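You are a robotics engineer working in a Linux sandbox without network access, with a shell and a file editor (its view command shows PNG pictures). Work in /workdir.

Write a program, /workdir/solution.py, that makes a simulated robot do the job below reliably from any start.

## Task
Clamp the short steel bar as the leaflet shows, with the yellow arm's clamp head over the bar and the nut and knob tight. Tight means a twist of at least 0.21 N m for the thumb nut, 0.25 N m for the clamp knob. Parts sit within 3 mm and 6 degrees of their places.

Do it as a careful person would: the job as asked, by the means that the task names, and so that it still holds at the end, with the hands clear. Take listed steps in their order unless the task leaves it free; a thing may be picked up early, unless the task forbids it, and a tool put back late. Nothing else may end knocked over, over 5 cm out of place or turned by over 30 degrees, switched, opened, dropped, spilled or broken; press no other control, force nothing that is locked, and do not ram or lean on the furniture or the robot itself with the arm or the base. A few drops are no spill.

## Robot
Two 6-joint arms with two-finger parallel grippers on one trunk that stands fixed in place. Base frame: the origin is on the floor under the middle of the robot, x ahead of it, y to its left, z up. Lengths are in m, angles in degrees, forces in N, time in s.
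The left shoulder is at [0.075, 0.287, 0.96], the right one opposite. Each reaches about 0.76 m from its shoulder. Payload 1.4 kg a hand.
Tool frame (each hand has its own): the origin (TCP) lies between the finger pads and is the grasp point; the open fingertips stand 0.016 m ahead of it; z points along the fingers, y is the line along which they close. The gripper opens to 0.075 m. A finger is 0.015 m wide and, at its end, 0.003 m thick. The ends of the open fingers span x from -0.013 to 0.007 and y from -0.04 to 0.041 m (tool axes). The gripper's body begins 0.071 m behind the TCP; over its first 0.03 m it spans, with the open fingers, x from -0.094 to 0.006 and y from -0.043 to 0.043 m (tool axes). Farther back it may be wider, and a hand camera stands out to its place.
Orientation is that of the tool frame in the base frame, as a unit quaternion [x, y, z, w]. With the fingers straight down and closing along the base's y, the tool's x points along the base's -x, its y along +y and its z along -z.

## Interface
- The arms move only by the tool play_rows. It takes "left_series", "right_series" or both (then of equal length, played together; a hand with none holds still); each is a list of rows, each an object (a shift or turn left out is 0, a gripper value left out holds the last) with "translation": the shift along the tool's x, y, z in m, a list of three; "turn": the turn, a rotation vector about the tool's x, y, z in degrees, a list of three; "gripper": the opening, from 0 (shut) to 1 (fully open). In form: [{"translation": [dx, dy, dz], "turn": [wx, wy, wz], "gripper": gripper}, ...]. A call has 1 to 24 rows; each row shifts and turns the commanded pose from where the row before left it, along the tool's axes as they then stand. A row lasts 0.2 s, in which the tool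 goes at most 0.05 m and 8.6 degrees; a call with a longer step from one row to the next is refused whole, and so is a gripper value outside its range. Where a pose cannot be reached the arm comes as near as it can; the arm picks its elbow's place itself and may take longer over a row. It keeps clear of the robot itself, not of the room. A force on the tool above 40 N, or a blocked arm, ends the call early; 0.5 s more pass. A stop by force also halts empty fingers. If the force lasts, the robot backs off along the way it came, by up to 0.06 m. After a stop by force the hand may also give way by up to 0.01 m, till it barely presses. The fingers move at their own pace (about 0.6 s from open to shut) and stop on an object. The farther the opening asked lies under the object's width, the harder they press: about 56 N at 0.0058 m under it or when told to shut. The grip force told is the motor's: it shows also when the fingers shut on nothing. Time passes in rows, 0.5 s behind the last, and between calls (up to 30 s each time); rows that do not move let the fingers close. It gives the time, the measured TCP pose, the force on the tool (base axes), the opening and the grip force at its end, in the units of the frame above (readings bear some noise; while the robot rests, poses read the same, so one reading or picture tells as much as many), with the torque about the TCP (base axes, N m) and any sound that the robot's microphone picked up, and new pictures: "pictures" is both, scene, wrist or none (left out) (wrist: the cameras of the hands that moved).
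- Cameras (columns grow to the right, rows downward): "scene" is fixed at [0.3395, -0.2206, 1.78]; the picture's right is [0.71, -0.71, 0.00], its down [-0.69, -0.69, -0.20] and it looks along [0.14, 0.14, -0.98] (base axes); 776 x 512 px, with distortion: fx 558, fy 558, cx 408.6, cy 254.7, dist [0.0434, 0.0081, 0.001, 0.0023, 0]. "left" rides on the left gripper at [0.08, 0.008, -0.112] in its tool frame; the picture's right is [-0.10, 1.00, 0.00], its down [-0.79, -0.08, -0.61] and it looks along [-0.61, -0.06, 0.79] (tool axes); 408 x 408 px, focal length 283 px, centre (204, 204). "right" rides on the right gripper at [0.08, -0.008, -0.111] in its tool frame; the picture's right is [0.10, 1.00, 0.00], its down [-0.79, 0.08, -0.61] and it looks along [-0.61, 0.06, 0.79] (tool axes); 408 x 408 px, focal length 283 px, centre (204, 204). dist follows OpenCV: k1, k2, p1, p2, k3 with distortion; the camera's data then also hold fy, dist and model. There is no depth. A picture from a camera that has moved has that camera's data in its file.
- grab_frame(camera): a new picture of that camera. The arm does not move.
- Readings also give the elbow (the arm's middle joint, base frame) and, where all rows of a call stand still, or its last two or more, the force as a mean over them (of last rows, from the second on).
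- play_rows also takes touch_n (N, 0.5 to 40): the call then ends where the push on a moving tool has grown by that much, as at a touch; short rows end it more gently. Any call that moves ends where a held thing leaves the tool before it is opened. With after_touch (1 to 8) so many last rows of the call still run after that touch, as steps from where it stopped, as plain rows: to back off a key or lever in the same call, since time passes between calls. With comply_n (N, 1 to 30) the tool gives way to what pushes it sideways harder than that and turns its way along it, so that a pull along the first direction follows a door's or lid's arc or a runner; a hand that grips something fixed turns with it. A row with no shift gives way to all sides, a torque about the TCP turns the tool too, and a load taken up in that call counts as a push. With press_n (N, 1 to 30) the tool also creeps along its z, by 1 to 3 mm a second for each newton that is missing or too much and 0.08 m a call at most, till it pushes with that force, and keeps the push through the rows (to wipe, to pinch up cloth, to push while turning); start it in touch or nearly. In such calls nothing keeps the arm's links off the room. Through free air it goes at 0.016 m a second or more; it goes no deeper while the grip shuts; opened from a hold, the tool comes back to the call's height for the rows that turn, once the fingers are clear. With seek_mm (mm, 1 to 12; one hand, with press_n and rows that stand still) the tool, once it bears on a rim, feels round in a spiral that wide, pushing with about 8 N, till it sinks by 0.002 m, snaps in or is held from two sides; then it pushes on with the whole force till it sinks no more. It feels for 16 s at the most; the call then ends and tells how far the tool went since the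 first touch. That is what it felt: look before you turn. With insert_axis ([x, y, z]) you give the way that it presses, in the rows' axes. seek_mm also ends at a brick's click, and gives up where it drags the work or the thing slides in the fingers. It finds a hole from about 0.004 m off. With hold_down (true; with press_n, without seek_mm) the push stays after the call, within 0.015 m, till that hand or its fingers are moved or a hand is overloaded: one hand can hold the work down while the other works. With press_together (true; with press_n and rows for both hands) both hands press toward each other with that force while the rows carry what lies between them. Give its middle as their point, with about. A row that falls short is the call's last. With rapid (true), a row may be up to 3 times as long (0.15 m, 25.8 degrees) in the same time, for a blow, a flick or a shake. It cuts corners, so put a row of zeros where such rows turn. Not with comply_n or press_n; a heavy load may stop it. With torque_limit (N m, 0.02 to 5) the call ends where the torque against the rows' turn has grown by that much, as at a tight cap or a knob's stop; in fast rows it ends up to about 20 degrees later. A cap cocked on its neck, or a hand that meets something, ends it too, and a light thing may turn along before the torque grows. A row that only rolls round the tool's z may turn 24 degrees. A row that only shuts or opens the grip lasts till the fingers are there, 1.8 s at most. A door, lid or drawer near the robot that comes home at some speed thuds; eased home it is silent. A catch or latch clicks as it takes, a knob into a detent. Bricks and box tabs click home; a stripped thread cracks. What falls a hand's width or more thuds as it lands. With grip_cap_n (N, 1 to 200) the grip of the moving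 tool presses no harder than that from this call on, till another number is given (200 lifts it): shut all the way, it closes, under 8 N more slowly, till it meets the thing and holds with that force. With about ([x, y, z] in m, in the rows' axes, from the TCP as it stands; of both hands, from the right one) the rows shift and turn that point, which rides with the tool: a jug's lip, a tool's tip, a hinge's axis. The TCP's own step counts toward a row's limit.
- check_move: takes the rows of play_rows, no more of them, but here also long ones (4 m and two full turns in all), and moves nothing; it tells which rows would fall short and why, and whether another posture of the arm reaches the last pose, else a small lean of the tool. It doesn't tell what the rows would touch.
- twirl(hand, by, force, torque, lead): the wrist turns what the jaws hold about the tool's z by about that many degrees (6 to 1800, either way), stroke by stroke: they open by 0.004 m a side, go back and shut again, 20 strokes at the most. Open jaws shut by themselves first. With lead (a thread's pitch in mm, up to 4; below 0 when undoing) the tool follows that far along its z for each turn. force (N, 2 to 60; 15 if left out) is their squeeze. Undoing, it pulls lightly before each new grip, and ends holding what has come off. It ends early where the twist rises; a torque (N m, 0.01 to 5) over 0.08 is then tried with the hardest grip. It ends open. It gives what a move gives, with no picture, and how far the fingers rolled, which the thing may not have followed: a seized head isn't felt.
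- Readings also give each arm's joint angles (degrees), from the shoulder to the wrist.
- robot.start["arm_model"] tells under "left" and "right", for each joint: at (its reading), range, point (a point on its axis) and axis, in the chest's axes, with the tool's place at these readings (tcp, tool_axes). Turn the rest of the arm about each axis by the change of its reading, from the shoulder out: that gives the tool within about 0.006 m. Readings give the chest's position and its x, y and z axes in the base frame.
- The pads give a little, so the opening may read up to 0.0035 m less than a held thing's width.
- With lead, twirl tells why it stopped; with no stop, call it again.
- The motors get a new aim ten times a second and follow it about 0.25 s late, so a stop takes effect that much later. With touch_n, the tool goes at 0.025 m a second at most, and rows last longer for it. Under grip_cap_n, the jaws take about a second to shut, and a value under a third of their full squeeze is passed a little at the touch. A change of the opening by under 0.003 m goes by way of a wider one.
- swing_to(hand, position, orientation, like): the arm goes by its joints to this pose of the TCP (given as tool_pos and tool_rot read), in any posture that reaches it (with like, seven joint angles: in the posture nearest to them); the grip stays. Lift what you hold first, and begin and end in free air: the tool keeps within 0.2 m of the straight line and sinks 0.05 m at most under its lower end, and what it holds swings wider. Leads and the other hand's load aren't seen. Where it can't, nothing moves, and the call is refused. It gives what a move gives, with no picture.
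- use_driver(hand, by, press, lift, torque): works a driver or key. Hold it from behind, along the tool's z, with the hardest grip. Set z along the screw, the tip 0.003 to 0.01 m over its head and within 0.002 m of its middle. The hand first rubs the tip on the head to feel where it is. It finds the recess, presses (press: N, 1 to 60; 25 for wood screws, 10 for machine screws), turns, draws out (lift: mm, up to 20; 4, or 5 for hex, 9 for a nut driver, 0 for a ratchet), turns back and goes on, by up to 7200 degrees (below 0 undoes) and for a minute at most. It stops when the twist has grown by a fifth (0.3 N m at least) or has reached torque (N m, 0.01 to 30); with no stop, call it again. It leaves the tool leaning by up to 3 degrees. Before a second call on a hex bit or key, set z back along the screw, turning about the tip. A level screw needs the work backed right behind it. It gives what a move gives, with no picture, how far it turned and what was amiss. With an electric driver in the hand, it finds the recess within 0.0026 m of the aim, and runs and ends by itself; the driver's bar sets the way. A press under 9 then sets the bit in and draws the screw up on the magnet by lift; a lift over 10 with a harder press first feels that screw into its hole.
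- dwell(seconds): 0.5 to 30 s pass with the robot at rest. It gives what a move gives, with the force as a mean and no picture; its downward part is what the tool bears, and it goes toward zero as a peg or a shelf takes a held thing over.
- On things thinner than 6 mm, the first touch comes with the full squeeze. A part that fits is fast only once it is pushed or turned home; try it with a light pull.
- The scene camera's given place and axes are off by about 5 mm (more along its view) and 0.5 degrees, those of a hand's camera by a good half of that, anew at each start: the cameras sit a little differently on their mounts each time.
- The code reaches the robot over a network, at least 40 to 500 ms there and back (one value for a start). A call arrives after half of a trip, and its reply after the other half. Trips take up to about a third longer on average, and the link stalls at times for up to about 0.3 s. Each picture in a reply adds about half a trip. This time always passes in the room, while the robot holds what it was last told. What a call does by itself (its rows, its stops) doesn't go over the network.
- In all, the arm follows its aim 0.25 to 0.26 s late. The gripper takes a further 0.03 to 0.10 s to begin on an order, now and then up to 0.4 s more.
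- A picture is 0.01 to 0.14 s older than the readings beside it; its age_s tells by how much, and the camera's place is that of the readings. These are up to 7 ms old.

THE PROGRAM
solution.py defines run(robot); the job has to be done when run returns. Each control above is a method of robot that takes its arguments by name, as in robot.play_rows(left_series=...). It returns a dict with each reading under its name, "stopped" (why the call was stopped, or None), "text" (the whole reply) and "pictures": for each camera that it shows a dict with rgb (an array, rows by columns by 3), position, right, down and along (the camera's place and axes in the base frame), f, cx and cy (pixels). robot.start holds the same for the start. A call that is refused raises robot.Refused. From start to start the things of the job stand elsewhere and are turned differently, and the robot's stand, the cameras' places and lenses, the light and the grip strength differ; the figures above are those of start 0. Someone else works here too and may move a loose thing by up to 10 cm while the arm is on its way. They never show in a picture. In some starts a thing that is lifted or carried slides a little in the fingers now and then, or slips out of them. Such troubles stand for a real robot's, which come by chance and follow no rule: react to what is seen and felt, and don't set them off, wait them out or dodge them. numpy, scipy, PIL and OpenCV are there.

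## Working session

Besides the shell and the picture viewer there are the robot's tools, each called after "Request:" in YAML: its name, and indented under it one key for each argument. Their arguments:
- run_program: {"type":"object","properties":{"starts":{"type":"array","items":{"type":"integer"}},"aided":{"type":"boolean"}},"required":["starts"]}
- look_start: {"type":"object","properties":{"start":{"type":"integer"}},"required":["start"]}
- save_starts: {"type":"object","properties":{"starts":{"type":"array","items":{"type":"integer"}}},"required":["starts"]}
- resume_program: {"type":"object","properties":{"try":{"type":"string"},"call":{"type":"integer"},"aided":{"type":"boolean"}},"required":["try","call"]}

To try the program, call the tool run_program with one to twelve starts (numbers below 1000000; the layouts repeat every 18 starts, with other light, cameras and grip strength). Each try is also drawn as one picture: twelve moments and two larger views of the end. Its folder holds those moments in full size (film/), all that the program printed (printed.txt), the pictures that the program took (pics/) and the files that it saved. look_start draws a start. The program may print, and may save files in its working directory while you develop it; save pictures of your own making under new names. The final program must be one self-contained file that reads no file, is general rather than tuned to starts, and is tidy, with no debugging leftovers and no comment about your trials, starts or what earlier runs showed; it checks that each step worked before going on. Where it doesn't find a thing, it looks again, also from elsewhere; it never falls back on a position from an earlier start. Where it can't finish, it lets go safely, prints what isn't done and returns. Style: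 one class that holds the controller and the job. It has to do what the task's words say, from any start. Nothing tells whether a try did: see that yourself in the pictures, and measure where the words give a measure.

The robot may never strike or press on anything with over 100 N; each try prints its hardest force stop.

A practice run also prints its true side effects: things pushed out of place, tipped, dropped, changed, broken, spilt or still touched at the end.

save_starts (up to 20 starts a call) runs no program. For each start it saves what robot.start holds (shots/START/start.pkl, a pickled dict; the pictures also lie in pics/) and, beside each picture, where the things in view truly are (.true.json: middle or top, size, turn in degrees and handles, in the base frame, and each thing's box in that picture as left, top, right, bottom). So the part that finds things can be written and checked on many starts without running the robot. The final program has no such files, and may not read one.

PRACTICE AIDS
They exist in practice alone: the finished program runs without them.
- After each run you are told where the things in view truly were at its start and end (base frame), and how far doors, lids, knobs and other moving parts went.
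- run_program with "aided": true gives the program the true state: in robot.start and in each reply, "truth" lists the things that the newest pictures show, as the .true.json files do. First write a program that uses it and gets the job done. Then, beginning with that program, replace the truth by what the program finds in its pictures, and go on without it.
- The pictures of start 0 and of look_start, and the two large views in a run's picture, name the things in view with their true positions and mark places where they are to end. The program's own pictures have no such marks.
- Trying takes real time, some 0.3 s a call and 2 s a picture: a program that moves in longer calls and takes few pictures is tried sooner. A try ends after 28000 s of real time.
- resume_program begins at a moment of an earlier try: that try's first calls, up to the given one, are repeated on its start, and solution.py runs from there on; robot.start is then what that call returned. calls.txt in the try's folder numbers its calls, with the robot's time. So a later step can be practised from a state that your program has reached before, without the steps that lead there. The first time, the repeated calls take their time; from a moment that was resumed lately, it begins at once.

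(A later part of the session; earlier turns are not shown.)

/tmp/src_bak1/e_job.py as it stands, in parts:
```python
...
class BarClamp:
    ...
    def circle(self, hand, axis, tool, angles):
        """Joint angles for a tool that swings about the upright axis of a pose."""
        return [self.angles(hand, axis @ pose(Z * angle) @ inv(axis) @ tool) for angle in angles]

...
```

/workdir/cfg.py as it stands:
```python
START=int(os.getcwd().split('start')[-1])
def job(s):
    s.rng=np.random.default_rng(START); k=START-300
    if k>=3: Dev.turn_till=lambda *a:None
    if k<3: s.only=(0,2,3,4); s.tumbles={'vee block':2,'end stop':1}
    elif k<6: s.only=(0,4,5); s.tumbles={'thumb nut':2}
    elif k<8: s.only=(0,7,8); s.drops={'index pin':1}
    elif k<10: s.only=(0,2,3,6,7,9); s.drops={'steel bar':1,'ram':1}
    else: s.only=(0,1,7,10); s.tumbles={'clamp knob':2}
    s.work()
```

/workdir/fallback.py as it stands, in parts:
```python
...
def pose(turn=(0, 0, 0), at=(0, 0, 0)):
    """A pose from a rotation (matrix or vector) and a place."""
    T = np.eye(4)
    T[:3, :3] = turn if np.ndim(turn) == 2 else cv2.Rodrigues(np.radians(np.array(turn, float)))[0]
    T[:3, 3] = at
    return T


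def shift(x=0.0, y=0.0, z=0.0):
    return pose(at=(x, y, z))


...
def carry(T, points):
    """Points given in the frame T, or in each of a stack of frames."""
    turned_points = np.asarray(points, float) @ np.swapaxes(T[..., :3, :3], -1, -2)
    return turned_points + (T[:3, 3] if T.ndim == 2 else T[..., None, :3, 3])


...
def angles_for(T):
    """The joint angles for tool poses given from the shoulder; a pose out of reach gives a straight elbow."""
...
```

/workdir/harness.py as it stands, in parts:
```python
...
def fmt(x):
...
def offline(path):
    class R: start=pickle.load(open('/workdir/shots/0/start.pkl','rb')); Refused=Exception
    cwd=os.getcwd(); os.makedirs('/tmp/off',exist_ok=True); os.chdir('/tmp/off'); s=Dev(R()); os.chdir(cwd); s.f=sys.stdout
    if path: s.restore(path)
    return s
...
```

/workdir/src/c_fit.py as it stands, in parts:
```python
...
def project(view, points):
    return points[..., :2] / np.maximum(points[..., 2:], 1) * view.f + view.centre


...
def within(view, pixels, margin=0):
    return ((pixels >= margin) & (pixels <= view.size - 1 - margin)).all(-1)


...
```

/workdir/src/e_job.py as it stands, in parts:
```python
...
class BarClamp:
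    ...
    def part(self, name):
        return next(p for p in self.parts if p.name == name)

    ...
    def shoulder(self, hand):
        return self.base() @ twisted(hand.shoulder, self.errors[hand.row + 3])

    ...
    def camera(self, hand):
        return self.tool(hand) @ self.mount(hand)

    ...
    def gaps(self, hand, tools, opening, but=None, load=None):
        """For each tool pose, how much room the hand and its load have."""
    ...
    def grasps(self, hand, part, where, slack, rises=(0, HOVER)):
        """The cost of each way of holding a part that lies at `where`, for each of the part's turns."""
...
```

```bash
cd /workdir; cat m sm; D=runs/043_start309 W=170 ./o "FORCED" 70; ls runs/043_start309/dbg | tr '\n' ' '
```

```text
#!/bin/bash
# m cols scale names... : montage of the latest run's overlays
d=${D:-$(ls -d /workdir/runs/* | tail -1)}; c=$1; s=$2; shift; shift; f=""
for n in "$@"; do f="$f $(ls $d/dbg/$(printf %04d $n)*.jpg)"; done
python3 /workdir/mont.py /workdir/v/a.png $c $s $f
#!/bin/bash
# sm n : summary of the last n runs
for d in $(ls -d /workdir/runs/* | tail -${1:-1}); do echo "== $d"; grep -E "${P:-CHECKPOINT|stopped|out of reach|Error|Trouble|Dropped|REFUSED|<plan|pick False|track .* False}" $d/out.txt | sed 's/=== CHECKPOINT/CK/; s/^ *//' | cut -c1-${W:-130}; done
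runs/043_start309
   FORCED DROP steel bar <-206.8 1.7 60.9 y-180 t2>
   #71 play_rows {'grip_cap_n': 200} <-207.5 -1.6 81.5 y-90 t6> F [ 0.1 -0.2  0.5] w75.0  
   fix fit(0.55 149) tool moved [ 0.1  0.  -0.2]
 >search steel bar @72
  >look_at [-206.8    1.7    0. ] 300 skip=0 @72
   travel @73 left <-210.5 -12.2 174.6 y-137 t0> True
     fix fit(0.64 353) tool moved [0.4 0.4 0.1]
     = steel bar <-153.0 -186.6 7.7 y90 t0> up0 sh0.56 cov1.00 ev6 true [-634.9   12.8   12. ] y179 t169 err [ 481.8 -199.4    8.2]
  <look_at left 1.6s
 >identify steel bar @73
  >look_at [-153.  -186.6   20.2] 200 scan=False bearing=7.01 @73
   travel @74 left <-161.6 -195.4 101.3 y-173 t20> True
    fix fit(0.71 205) tool moved [-1.4  0.6 -1. ]
  <look_at left 0.8s
  >look_at [-153.  -186.6   20.2] 200 scan=False bearing=66.91 @74
   travel @75 left <-149.8 -198.4 101.3 y-113 t20> True
    fix fit(0.67 211) tool moved [ 0.4 -0.1 -0.1]
  <look_at left 0.8s
  >look_at [-153.  -186.6   20.2] 200 scan=False bearing=126.95 @75
     travel @76 left <-363.0 -0.0 286.0 y-108 t9> True
   travel @77 right <-146.0 -210.5 98.4 y-54 t30> True
    fix fit(0.65 129) tool moved [ 3.5 -1.6 -3.6]
  <look_at right 1.2s
  IDENT steel bar <-153.0 -186.6 7.7 y90 t0> up0 true [-634.9   12.8   12. ] y179 t169 err [ 481.8 -199.4    8.2]
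 <identify None 4.0s
 >plan steel bar <0.0 -2.0 30.4 y0 t0> 0 22 @77
 <plan move(left lean5 w25 cost1.2 to<2.2 -2.0 30.6 y180 t10> direct) 0.3s
 >pick steel bar move(left lean5 w25 cost1.2 to<2.2 -2.0 30.6 y180 t10> direct) @77
    travel @78 right <194.0 -564.1 281.5 y-162 t7> True
  travel @79 left <-155.2 -186.6 73.0 y180 t5> True
    fix fit(0.80 148) tool moved [-0.1  0.8  0.1]
    = steel bar <-166.0 -193.3 7.7 y90 t0> up0 sh0.28 cov0.94 ev8 true [-634.9   12.8   12. ] y179 t169 err [ 468.9 -206.1    8.2]
  settle True @80 [-1.2 -0.5  2.1]
   fix fit(0.74 96) tool moved [-0.2  0.2 -0.1]
    = steel bar <-166.3 -194.7 7.7 y90 t0> up0 sh0.19 cov0.78 ev4 true [-634.9   12.8   12. ] y179 t169 err [ 468.5 -207.5    8.2]
  settle True @83 [ 0.4 -0.8 -0. ]
   fix fit(0.72 87) tool moved [ 0.1 -0.1 -0.1]
    = steel bar <-164.4 -194.8 7.7 y90 t0> up0 sh0.21 cov0.72 ev4 true [-634.9   12.8   12. ] y179 t169 err [ 470.5 -207.7    8.2]
  settle True @84 [-1.1 -0.9  0. ]
  #85 play_rows {'grip_cap_n': 200} <-168.0 -195.7 28.0 y179 t5> F [-0.9  1.1  0.4] w0.0  
  >lift left @85
    #87 play_rows {'grip_cap_n': 200} <-164.7 -196.0 81.1 y179 t6> F [-1.4  1.7 -1.1] w75.1  
   fix fit(0.79 123) tool moved [-0.1  0.8  0.1]
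 >search steel bar @88
  >look_at [-160.8 -195.9    0. ] 300 skip=0 @88
   travel @89 left <-172.2 -204.7 174.6 y-175 t0> True
     fix fit(0.78 176) tool moved [ 0.5 -0.1  0.1]
  <look_at left 0.8s
  >look_at [ -60 -110    0] 300 skip=0 @89
   travel @90 left <-98.5 -129.2 169.8 y-164 t10> True
     fix fit(0.72 289) tool moved [-0.6 -0.   0.1]
  <look_at left 1.1s
  >look_at [-310 -110    0] 300 skip=0 @90
   travel @91 left <-291.0 -104.3 174.0 y-141 t10> True
     fix fit(0.78 54) tool moved [0.9 0.4 0.4]
  <look_at left 1.0s
  >look_at [-60   0   0] 300 skip=0 @91
   travel @92 left <-92.9 -27.7 169.8 y-150 t10> True
     fix fit(0.65 461) tool moved [-0.7  0.6 -0.1]
     = steel bar <-56.9 -186.3 7.7 y90 t0> up0 sh0.44 cov0.83 ev4 true [-634.9   12.8   12. ] y179 t169 err [ 578.  -199.1    8.2]
  <look_at left 1.5s
 <search None 4.4s
 >identify steel bar @92
  >look_at [ -56.9 -186.3   20.2] 200 scan=False bearing=-6.76 @92
   travel @93 left <-81.6 -187.8 98.4 y165 t30> True
    fix fit(0.55 121) tool moved [-0.5  0.5 -0.8]
  <look_at left 0.8s
  >look_at [ -56.9 -186.3   20.2] 200 scan=False bearing=53.25 @93
   travel @94 left <-68.0 -208.4 98.4 y-135 t30> True
    fix fit(0.65 207) tool moved [-0.   0.1 -0. ]
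0000l.jpg 0000r.jpg 0002r.jpg 0004l.jpg 0005l.jpg 0008l.jpg 0011l.jpg 0015l.jpg 0017l.jpg 0025l.jpg 0029l.jpg 0032l.jpg 0033l.jpg 0036l.jpg 0041l.jpg 0044l.jpg 0046l.jpg 0048l.jpg 0056l.jpg 0059l.jpg 0060l.jpg 0063l.jpg 0066l.jpg 0068l.jpg 0072l.jpg 0073l.jpg 0074l.jpg 0075l.jpg 0077r.jpg 0079l.jpg 0081l.jpg 0084l.jpg 0086l.jpg 0088l.jpg 0089l.jpg 0090l.jpg 0091l.jpg 0092l.jpg 0093l.jpg 0094l.jpg 0096r.jpg 0098l.jpg 0100l.jpg 0101l.jpg 0102l.jpg 0103l.jpg 0104l.jpg 0106r.jpg 0108l.jpg 0110l.jpg 0111l.jpg 0113r.jpg 0115l.jpg 0117l.jpg 0118l.jpg 0119l.jpg 0120l.jpg 0121l.jpg 0122l.jpg 0124r.jpg 0126l.jpg 0130l.jpg 0135l.jpg 0138l.jpg 0140l.jpg 0141l.jpg 0144l.jpg 
```

View /workdir/runs/043_start309/film.png

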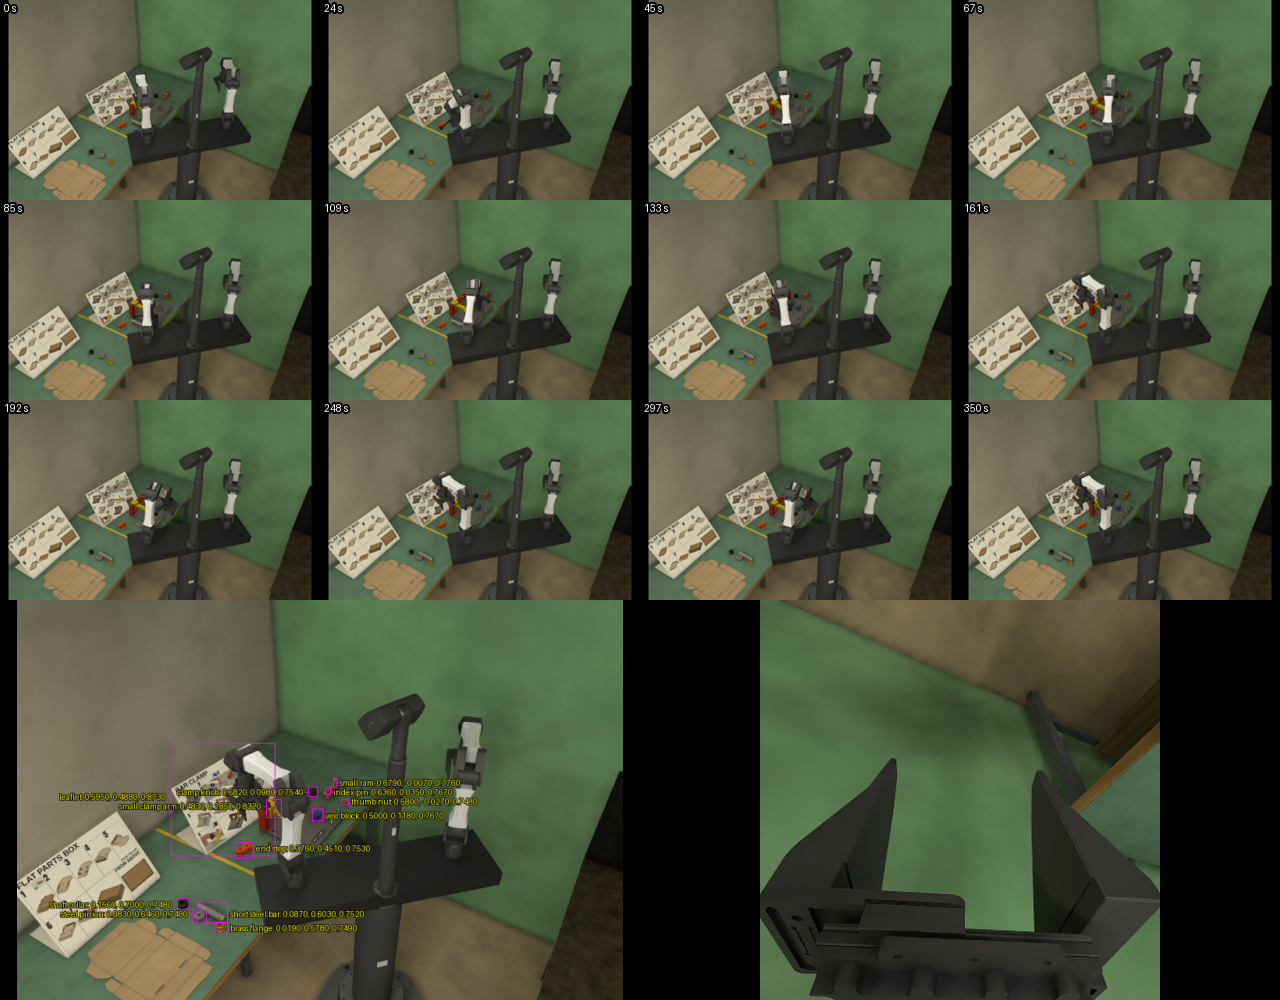

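```bash
cd /workdir; D=runs/043_start309 ./m 4 0.45 72 73 74 79 92 110 141 140
```

```text
(no output)
```

View /workdir/v/a.png

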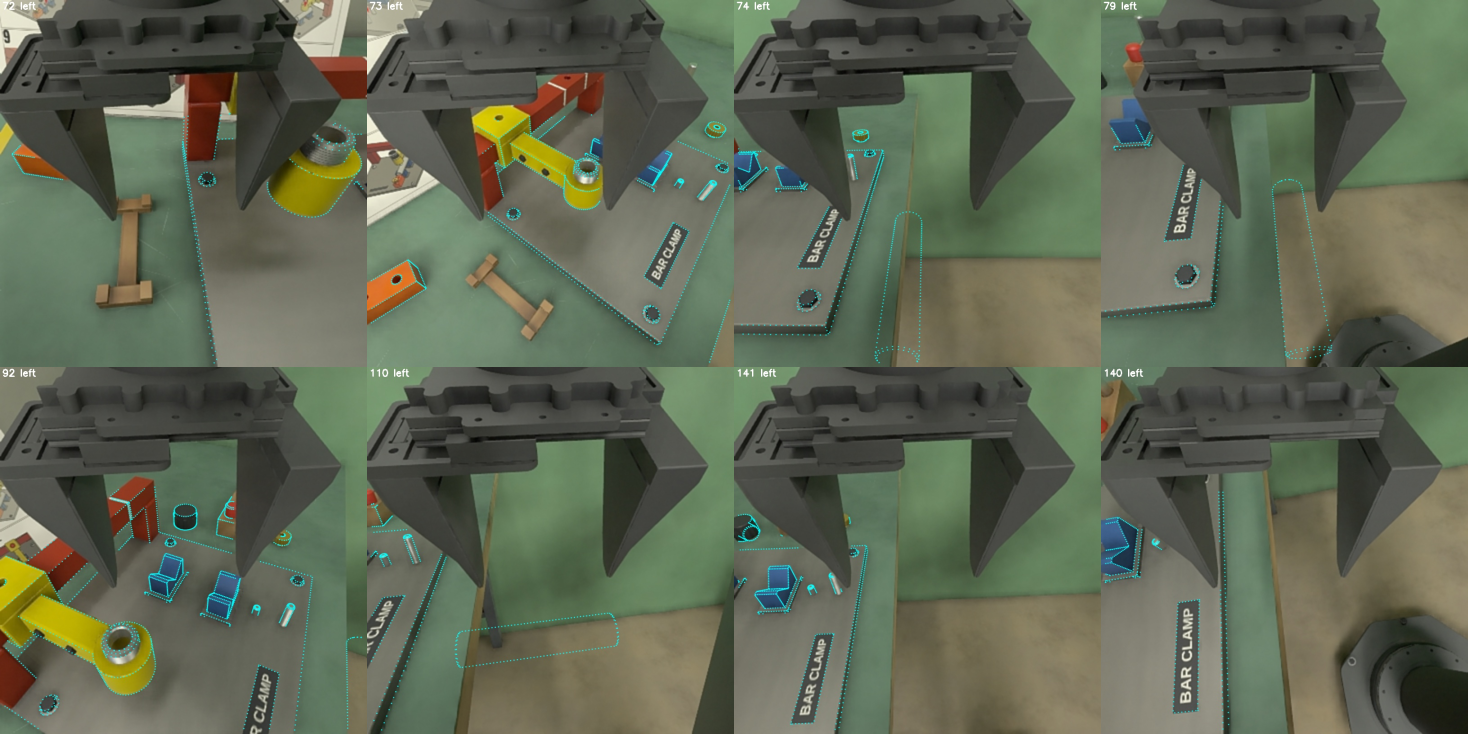

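```bash
cd /workdir; cat dev.py; cat t31.py | head -40; grep -hE "= (steel bar|ram|index pin) " runs/039*/out.txt runs/038*/out.txt runs/043*/out.txt | awk '{for(i=1;i<=NF;i++) if($i~/^sh/) printf "%s %s %s %s ", $2,$i,$(i+1),$(i+2); print $(NF-3),$(NF-2),$(NF-1),$NF}' | grep steel | awk '{print $2,$3,$4,$5,$6,$7,$8}' | tr '\n' ';' | cut -c1-5000
```

```text
import os; os.environ["OMP_NUM_THREADS"]="1"; os.environ["OPENBLAS_NUM_THREADS"]="1"
import pickle,json,time,sys
for f in('src/a_geom.py','model0.py','src/b_shapes.py','src/c_fit.py','src/d_arm.py','src/e_job.py'): exec(open('/workdir/'+f).read())
from mont import mont
np.set_printoptions(precision=2,suppress=True,linewidth=170)
MOUNT={'left':pose((-28.42,-31.36,91.75),(80,8,-111)),'right':pose((-30.55,-27.7,81.11),(80,-8,-111))}
def trueF(truth):
    arm=[t for t in truth if 'clamp arm' in t['name']][0]; a=np.array(arm['axis']); a/=norm(a); b=np.cross(Z,a)
    return pose(np.array([a,b,Z]).T,np.array(arm['centre'])*1e3+130*a-68*b-92*Z)
def draw(view,rs,k=2,txt=''):
    im=cv2.resize((255*(view.rgb[...,::-1]/255)**.75).astype(np.uint8),None,fx=k,fy=k,interpolation=cv2.INTER_CUBIC)
    for r in rs:
        if r is None: continue
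        px=project(view,carry(r.pose,r.edge.points))
        for p,w in zip(px,r.weight/r.edge.weight):
            cv2.circle(im,tuple((((p+.5)*k-.5)*16).astype(int)),14,(255,255,0) if w>.4 else (255,0,255),-1,cv2.LINE_AA,4)
    if im.shape[0]==im.shape[1]: im=im[::-1,::-1].copy()
    cv2.putText(im,txt,(5,im.shape[0]-8),0,.6,(255,255,255),2)
    return im
from harness import *
import glob
out=[]
for f in sorted(glob.glob('runs/03[3-9]*/ck/v*.pkl')):
    d=pickle.load(open(f,'rb')); held=[h['held']['part'] for h in d['_hands'] if h['held']]
    for i,p in enumerate(d['_parts']):
        if p.get('astray') and not p['seated'] and i not in held and d.get('F') is not None and (p['pose'] is not None or p['last'] is not None):
            c=p['pose'][:3,3] if p['pose'] is not None else p['last']
            ts=[t for t in d['truth'] if t['name']==NAMES.get(p['name'],p['name'])]
            if not ts: continue
            t=min(ts,key=lambda t:norm(carry(inv(d['F']),np.array(t['centre'])*1e3)-c))
            out.append((f,i,p['name'],carry(inv(d['F']),np.array(t['centre'])*1e3).round(),t['tilt']))
pickle.dump(out,open('astray.pkl','wb'))
import collections
c=collections.Counter((o[0][5:16],o[2],round(o[4]/10)*10) for o in out)
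for k,v in c.items(): print(k,v)
sh0.23 cov0.84 ev8 err [-4.2 -1.3 0.2];sh0.46 cov0.84 ev38 err [-0.1 0.7 0.2];sh0.41 cov0.76 ev31 err [0. 0.2 0.2];sh0.40 cov0.71 ev28 [ 0.3 -0.2 0.2];sh0.37 cov0.99 ev24 err [-0.1 -0.4 0.2];sh0.49 cov0.81 ev41 err [0. 0.6 0.2];sh0.43 cov0.71 ev30 err [-0. 0.2 0.2];sh0.42 cov0.65 ev26 [ 0.1 -0.4 0.2];sh0.43 cov0.98 ev30 err [-0.9 -1. 0.2];sh0.43 cov0.85 ev40 err [-1. 0.1 0.2];sh0.37 cov0.84 ev31 err [-0.8 0.3 0.2];sh0.31 cov0.76 ev23 err [-0.6 -0.1 0.2];sh0.52 cov0.98 ev14 err [-0.1 -0.7 0.2];sh0.52 cov0.92 ev52 err [-0. 0.5 0.2];sh0.47 cov0.83 ev41 err [0.1 0.2 0.2];sh0.43 cov0.78 ev34 err [0.2 0.2 0.2];sh0.45 cov0.96 ev28 err [-0.9 -1.4 0.2];sh0.48 cov0.88 ev46 err [-0.7 0.3 0.2];sh0.46 cov0.81 ev40 err [-0.6 0.3 0.2];sh0.45 cov0.77 ev35 err [-0.4 0.2 0.2];sh0.57 cov0.97 ev39 err [-0.8 -0.9 0.2];sh0.49 cov0.87 ev46 err [-0.9 0.2 0.2];sh0.41 cov0.82 ev35 err [-0.7 0.2 0.2];sh0.38 cov0.76 ev30 err [-0.7 -0.1 0.2];sh0.43 cov0.98 ev30 err [-0.9 -1. 0.2];sh0.48 cov0.99 ev32 err [-0.1 -0.1 0.2];sh0.43 cov0.95 ev24 err [-0.3 -0.3 0.2];sh0.50 cov0.91 ev35 err [-0.8 0.7 0.2];sh0.57 cov0.96 ev39 err [-0.8 -0.9 0.2];sh0.46 cov0.99 ev16 err [-0.7 -0.9 0.2];sh0.35 cov0.91 ev4 err [-0.4 -1.5 0.2];sh0.39 cov0.95 ev10 err [-0. -0.7 0.2];sh0.22 cov0.85 ev2 err [-3.9 -0.9 0.2];sh0.34 cov0.98 ev9 err [-0.3 -0.3 0.2];sh0.37 cov0.98 ev10 err [-0.6 -1.3 0.2];sh0.46 cov0.81 ev22 err [-0.8 -0.1 0.2];sh0.45 cov0.75 ev19 err [-0.7 0.2 0.2];sh0.42 cov0.70 ev15 err [-0.9 -0.1 0.2];sh0.54 cov0.98 ev20 err [-0.9 0.5 0.2];sh0.47 cov0.96 ev28 err [-0.8 -0.1 0.2];sh0.44 cov0.94 ev24 err [-0.7 0.1 0.2];sh0.41 cov0.95 ev21 err [-0.8 0.1 0.2];sh0.23 cov0.77 ev1 err [-110.3 -180.1 -22.8];sh0.24 cov0.97 ev6 err [-113.3 -192.8 -22.8];sh0.24 cov1.00 ev7 err [-115.7 -194.9 -22.8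];sh0.27 cov0.78 ev0 err [169.4 -70.9 -22.8];sh0.20 cov0.98 ev0 err [-162.6 289.3 -30.2];sh0.29 cov0.75 ev6 err [-165.2 296.8 -30.2];sh0.47 cov0.97 ev1 [ 42.6 11.4 -17.5];sh0.33 cov0.63 ev4 [ 17.3 8.8 -19.3];sh0.30 cov0.89 ev6 [ 22.2 9.6 -20.2];sh0.22 cov0.79 ev2 [ 23.1 7.6 -21.7];sh0.22 cov0.87 ev2 [ 22.6 8.1 -23.4];sh0.49 cov0.97 ev14 [ 0. -0.5 0.2];sh0.52 cov0.94 ev33 err [-0.1 0.6 0.2];sh0.51 cov0.92 ev32 err [0.1 0.5 0.2];sh0.48 cov0.90 ev28 err [0. 0.5 0.2];sh0.56 cov1.00 ev6 [ 481.8 -199.4 8.2];sh0.28 cov0.94 ev8 [ 468.9 -206.1 8.2];sh0.19 cov0.78 ev4 [ 468.5 -207.5 8.2];sh0.21 cov0.72 ev4 [ 470.5 -207.7 8.2];sh0.44 cov0.83 ev4 [ 578. -199.1 8.2];sh0.41 cov0.84 ev4 [ 581.2 -199.3 8.2];sh0.50 cov0.90 ev6 [ 505.5 -243.9 0.8];sh0.56 cov0.99 ev14 [ 505.4 -251.5 0.8];sh0.42 cov0.86 ev4 [ 575.6 -199.1 8.2];sh0.24 cov0.89 ev4 [ 581.1 -209.1 8.2];sh0.15 cov0.81 ev2 [ 577.3 -210.8 8.2];sh0.16 cov0.77 ev2 [ 576.9 -211.7 8.2];sh0.17 cov0.79 ev0 err [786.9 86.8 8.2];sh0.49 cov0.98 ev18 err [-0.6 -0.9 0.2];sh0.49 cov0.96 ev14 err [-0.8 -1.1 0.2];
```

```bash
cd /workdir; cat > t35.py <<'E'
from harness import *
import glob
ims=[]
for d in sorted(glob.glob('runs/039*')+glob.glob('runs/043*'))[:15]:
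    best=None
    for f in sorted(glob.glob(d+'/ck/v*.pkl'))[2:9]:
        s=offline(f); h=[h for h in s.hands if h.view is not None][0]
        P=np.c_[np.arange(-600,450,10),np.full(105,-175),np.zeros(105)]
        c=carry(inv(s.camera(h)),P); px=project(h.view,c); ok=within(h.view,px)&(c[:,2]>0)&(px[:,1]<280)
        if best is None or ok.sum()>best[0]: best=(ok.sum(),h.view,px[ok],P[ok])
    im=(255*(best[1].rgb[...,::-1]/255)**.75).astype(np.uint8).copy()
    for p in best[2]: cv2.circle(im,tuple(p.astype(int)),1,(255,0,255),-1)
    im=im[::-1,::-1].copy(); cv2.putText(im,d[5:]+str(best[3][[0,-1],0] if best[0] else ''),(5,20),0,.5,(255,255,255),1); ims.append(im)
while len(ims)%5: ims.append(ims[0]*0)
cv2.imwrite('v/a.png',cv2.resize(np.vstack([np.hstack(ims[i:i+5]) for i in range(0,len(ims),5)]),None,fx=.7,fy=.7,interpolation=cv2.INTER_AREA))
E
python3 t35.py
```

```text
(no output)
```

View /workdir/v/a.png

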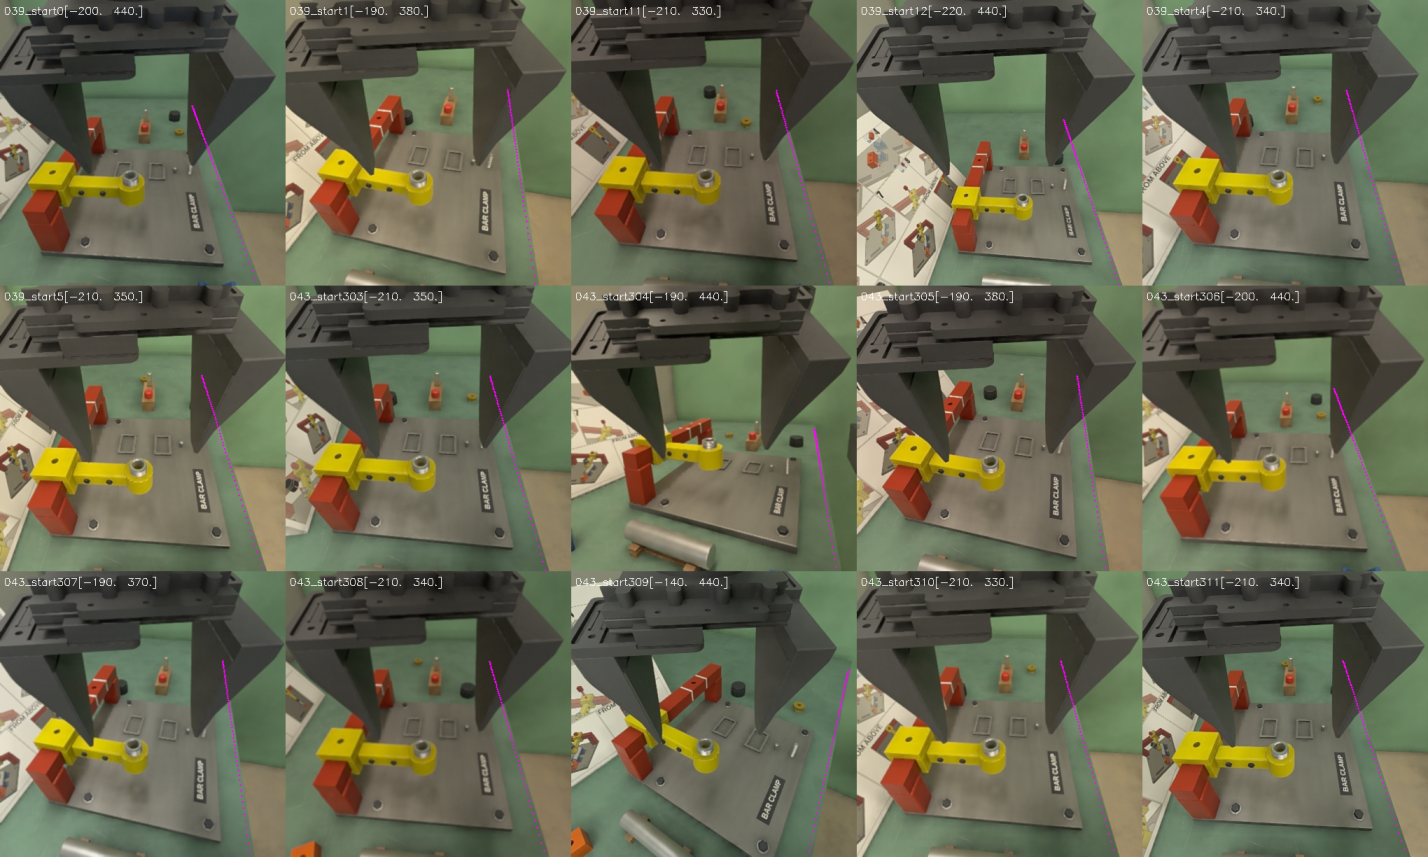

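```bash
cd /workdir; ls runs/043_start306/ck | tr '\n' ' '; cat > t36.py <<'E'
from harness import *
for f in ['v0044r','v0067r','v0085r','v0102r']:
    s=offline('runs/043_start306/ck/'+f+'.pkl'); p=s.part('index pin')
    print(f,fmt(p.pose),p.pose[:3,2],'holder',fmt(s.part('holder').pose),[fmt(s.shoulder(h)) for h in s.hands],[(q.name,fmt(q.pose)) for q in s.parts[3:] if q.pose is not None])
    h=s.hands[1]; k=p.kind; tools=(p.pose@k.tools).reshape(-1,4,4)
    lev=(tools[:,2,2]<-.2)&(abs(tools[:,2,1])<.3); T=tools[lev]
    ok=np.ones(len(T),bool)
    for rise in(0,45):
        a=angles_for(inv(s.shoulder(h))@shift(z=rise)@T)-s.errors[h.row]
        sl=np.minimum(a-RANGES[:,0]-(0,0,14,0,0,0),RANGES[:,1]-a); ok&=sl.min(1)>0
        print(rise,len(T),'reach',(sl.min(1)>0).sum(),(sl>0).sum(0))
    g,b=s.gaps(h,T[ok],37,(k.solids,p.pose)) if ok.any() else ([],0)
    print(np.sort(g)[-5:], 'grasps',s.grasps(h,p,p.pose,15).min(),s.grasps(h,p,p.pose,22).min())
E
python3 t36.py; D=runs/043_start306 ./m 4 0.45 34 37 40 44 67 85 98 102
```

```text
clamp_arm_between_its_marks.pkl end.pkl fixture_found.pkl v0000l.pkl v0000r.pkl v0002r.pkl v0004l.pkl v0006r.pkl v0008r.pkl v0009r.pkl v0012r.pkl v0014r.pkl v0016r.pkl v0018r.pkl v0021r.pkl v0022r.pkl v0024r.pkl v0028r.pkl v0030r.pkl v0034r.pkl v0035r.pkl v0036r.pkl v0037r.pkl v0038r.pkl v0039r.pkl v0041r.pkl v0042r.pkl v0043r.pkl v0044r.pkl v0045r.pkl v0050r.pkl v0056r.pkl v0064r.pkl v0065r.pkl v0066r.pkl v0067r.pkl v0068r.pkl v0071r.pkl v0078r.pkl v0082r.pkl v0083r.pkl v0084r.pkl v0085r.pkl v0086r.pkl v0088r.pkl v0093r.pkl v0099r.pkl v0100r.pkl v0101r.pkl v0102r.pkl v0105r.pkl v0044r <191.7 114.6 10.9 y-106 t90> [-0.96  0.27  0.  ] holder <186.6 0.1 0.0 y0 t0> ['<-584.4 -64.2 224.3 y45 t0>', '<-157.0 -489.4 223.4 y45 t1>'] [('thumb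 nut', '<192.5 -102.8 0.0 y0 t0>'), ('steel bar', '<-248.5 9.1 7.7 y-7 t0>'), ('index pin', '<191.7 114.6 10.9 y-106 t90>'), ('ram', '<217.2 0.6 0.0 y0 t0>'), ('clamp knob', '<302.5 -95.4 0.0 y-0 t0>'), ('holder', '<186.6 0.1 0.0 y0 t0>')]
0 372 reach 0 [372 372   0 233 372 332]
45 372 reach 0 [372 372   0 171 372 332]
[] grasps inf inf
v0067r <169.5 87.7 10.9 y-111 t90> [-0.94  0.35  0.  ] holder <186.6 0.1 0.0 y0 t0> ['<-584.3 -64.2 224.0 y45 t0>', '<-157.0 -489.4 223.1 y45 t1>'] [('thumb nut', '<192.5 -102.8 0.0 y0 t0>'), ('steel bar', '<-248.5 9.1 7.7 y-7 t0>'), ('index pin', '<169.5 87.7 10.9 y-111 t90>'), ('ram', '<217.2 0.6 0.0 y0 t0>'), ('clamp knob', '<302.5 -95.4 0.0 y-0 t0>'), ('holder', '<186.6 0.1 0.0 y0 t0>')]
0 372 reach 0 [372 372   0 181 372 339]
45 372 reach 0 [372 372   0 158 372 339]
[] grasps inf inf
v0085r <145.7 56.7 10.9 y-127 t90> [-0.8  0.6  0. ] holder <186.6 0.1 0.0 y0 t0> ['<-584.1 -64.0 223.9 y45 t0>', '<-157.1 -489.2 222.9 y45 t0>'] [('thumb nut', '<192.5 -102.8 0.0 y0 t0>'), ('steel bar', '<-248.5 9.1 7.7 y-7 t0>'), ('index pin', '<145.7 56.7 10.9 y-127 t90>'), ('ram', '<217.2 0.6 0.0 y0 t0>'), ('clamp knob', '<302.5 -95.4 0.0 y-0 t0>'), ('holder', '<186.6 0.1 0.0 y0 t0>')]
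0 372 reach 0 [372 372   0 227 372 331]
45 372 reach 0 [372 372   0 165 372 331]
[] grasps inf inf
v0102r <144.3 33.3 10.9 y-126 t90> [-0.81  0.59  0.  ] holder <186.6 0.1 0.0 y0 t0> ['<-584.0 -63.9 223.7 y45 t0>', '<-157.0 -489.0 222.6 y45 t0>'] [('thumb nut', '<192.5 -102.8 0.0 y0 t0>'), ('steel bar', '<-248.5 9.1 7.7 y-7 t0>'), ('index pin', '<144.3 33.3 10.9 y-126 t90>'), ('ram', '<217.2 0.6 0.0 y0 t0>'), ('clamp knob', '<302.5 -95.4 0.0 y-0 t0>'), ('holder', '<186.6 0.1 0.0 y0 t0>')]
0 372 reach 0 [372 372   0 213 372 335]
45 372 reach 0 [372 372   0 160 372 335]
[] grasps inf infls: cannot access 'runs/043_start306/dbg/0040*.jpg': No such file or directory
ls: cannot access 'runs/043_start306/dbg/0098*.jpg': No such file or directory
```

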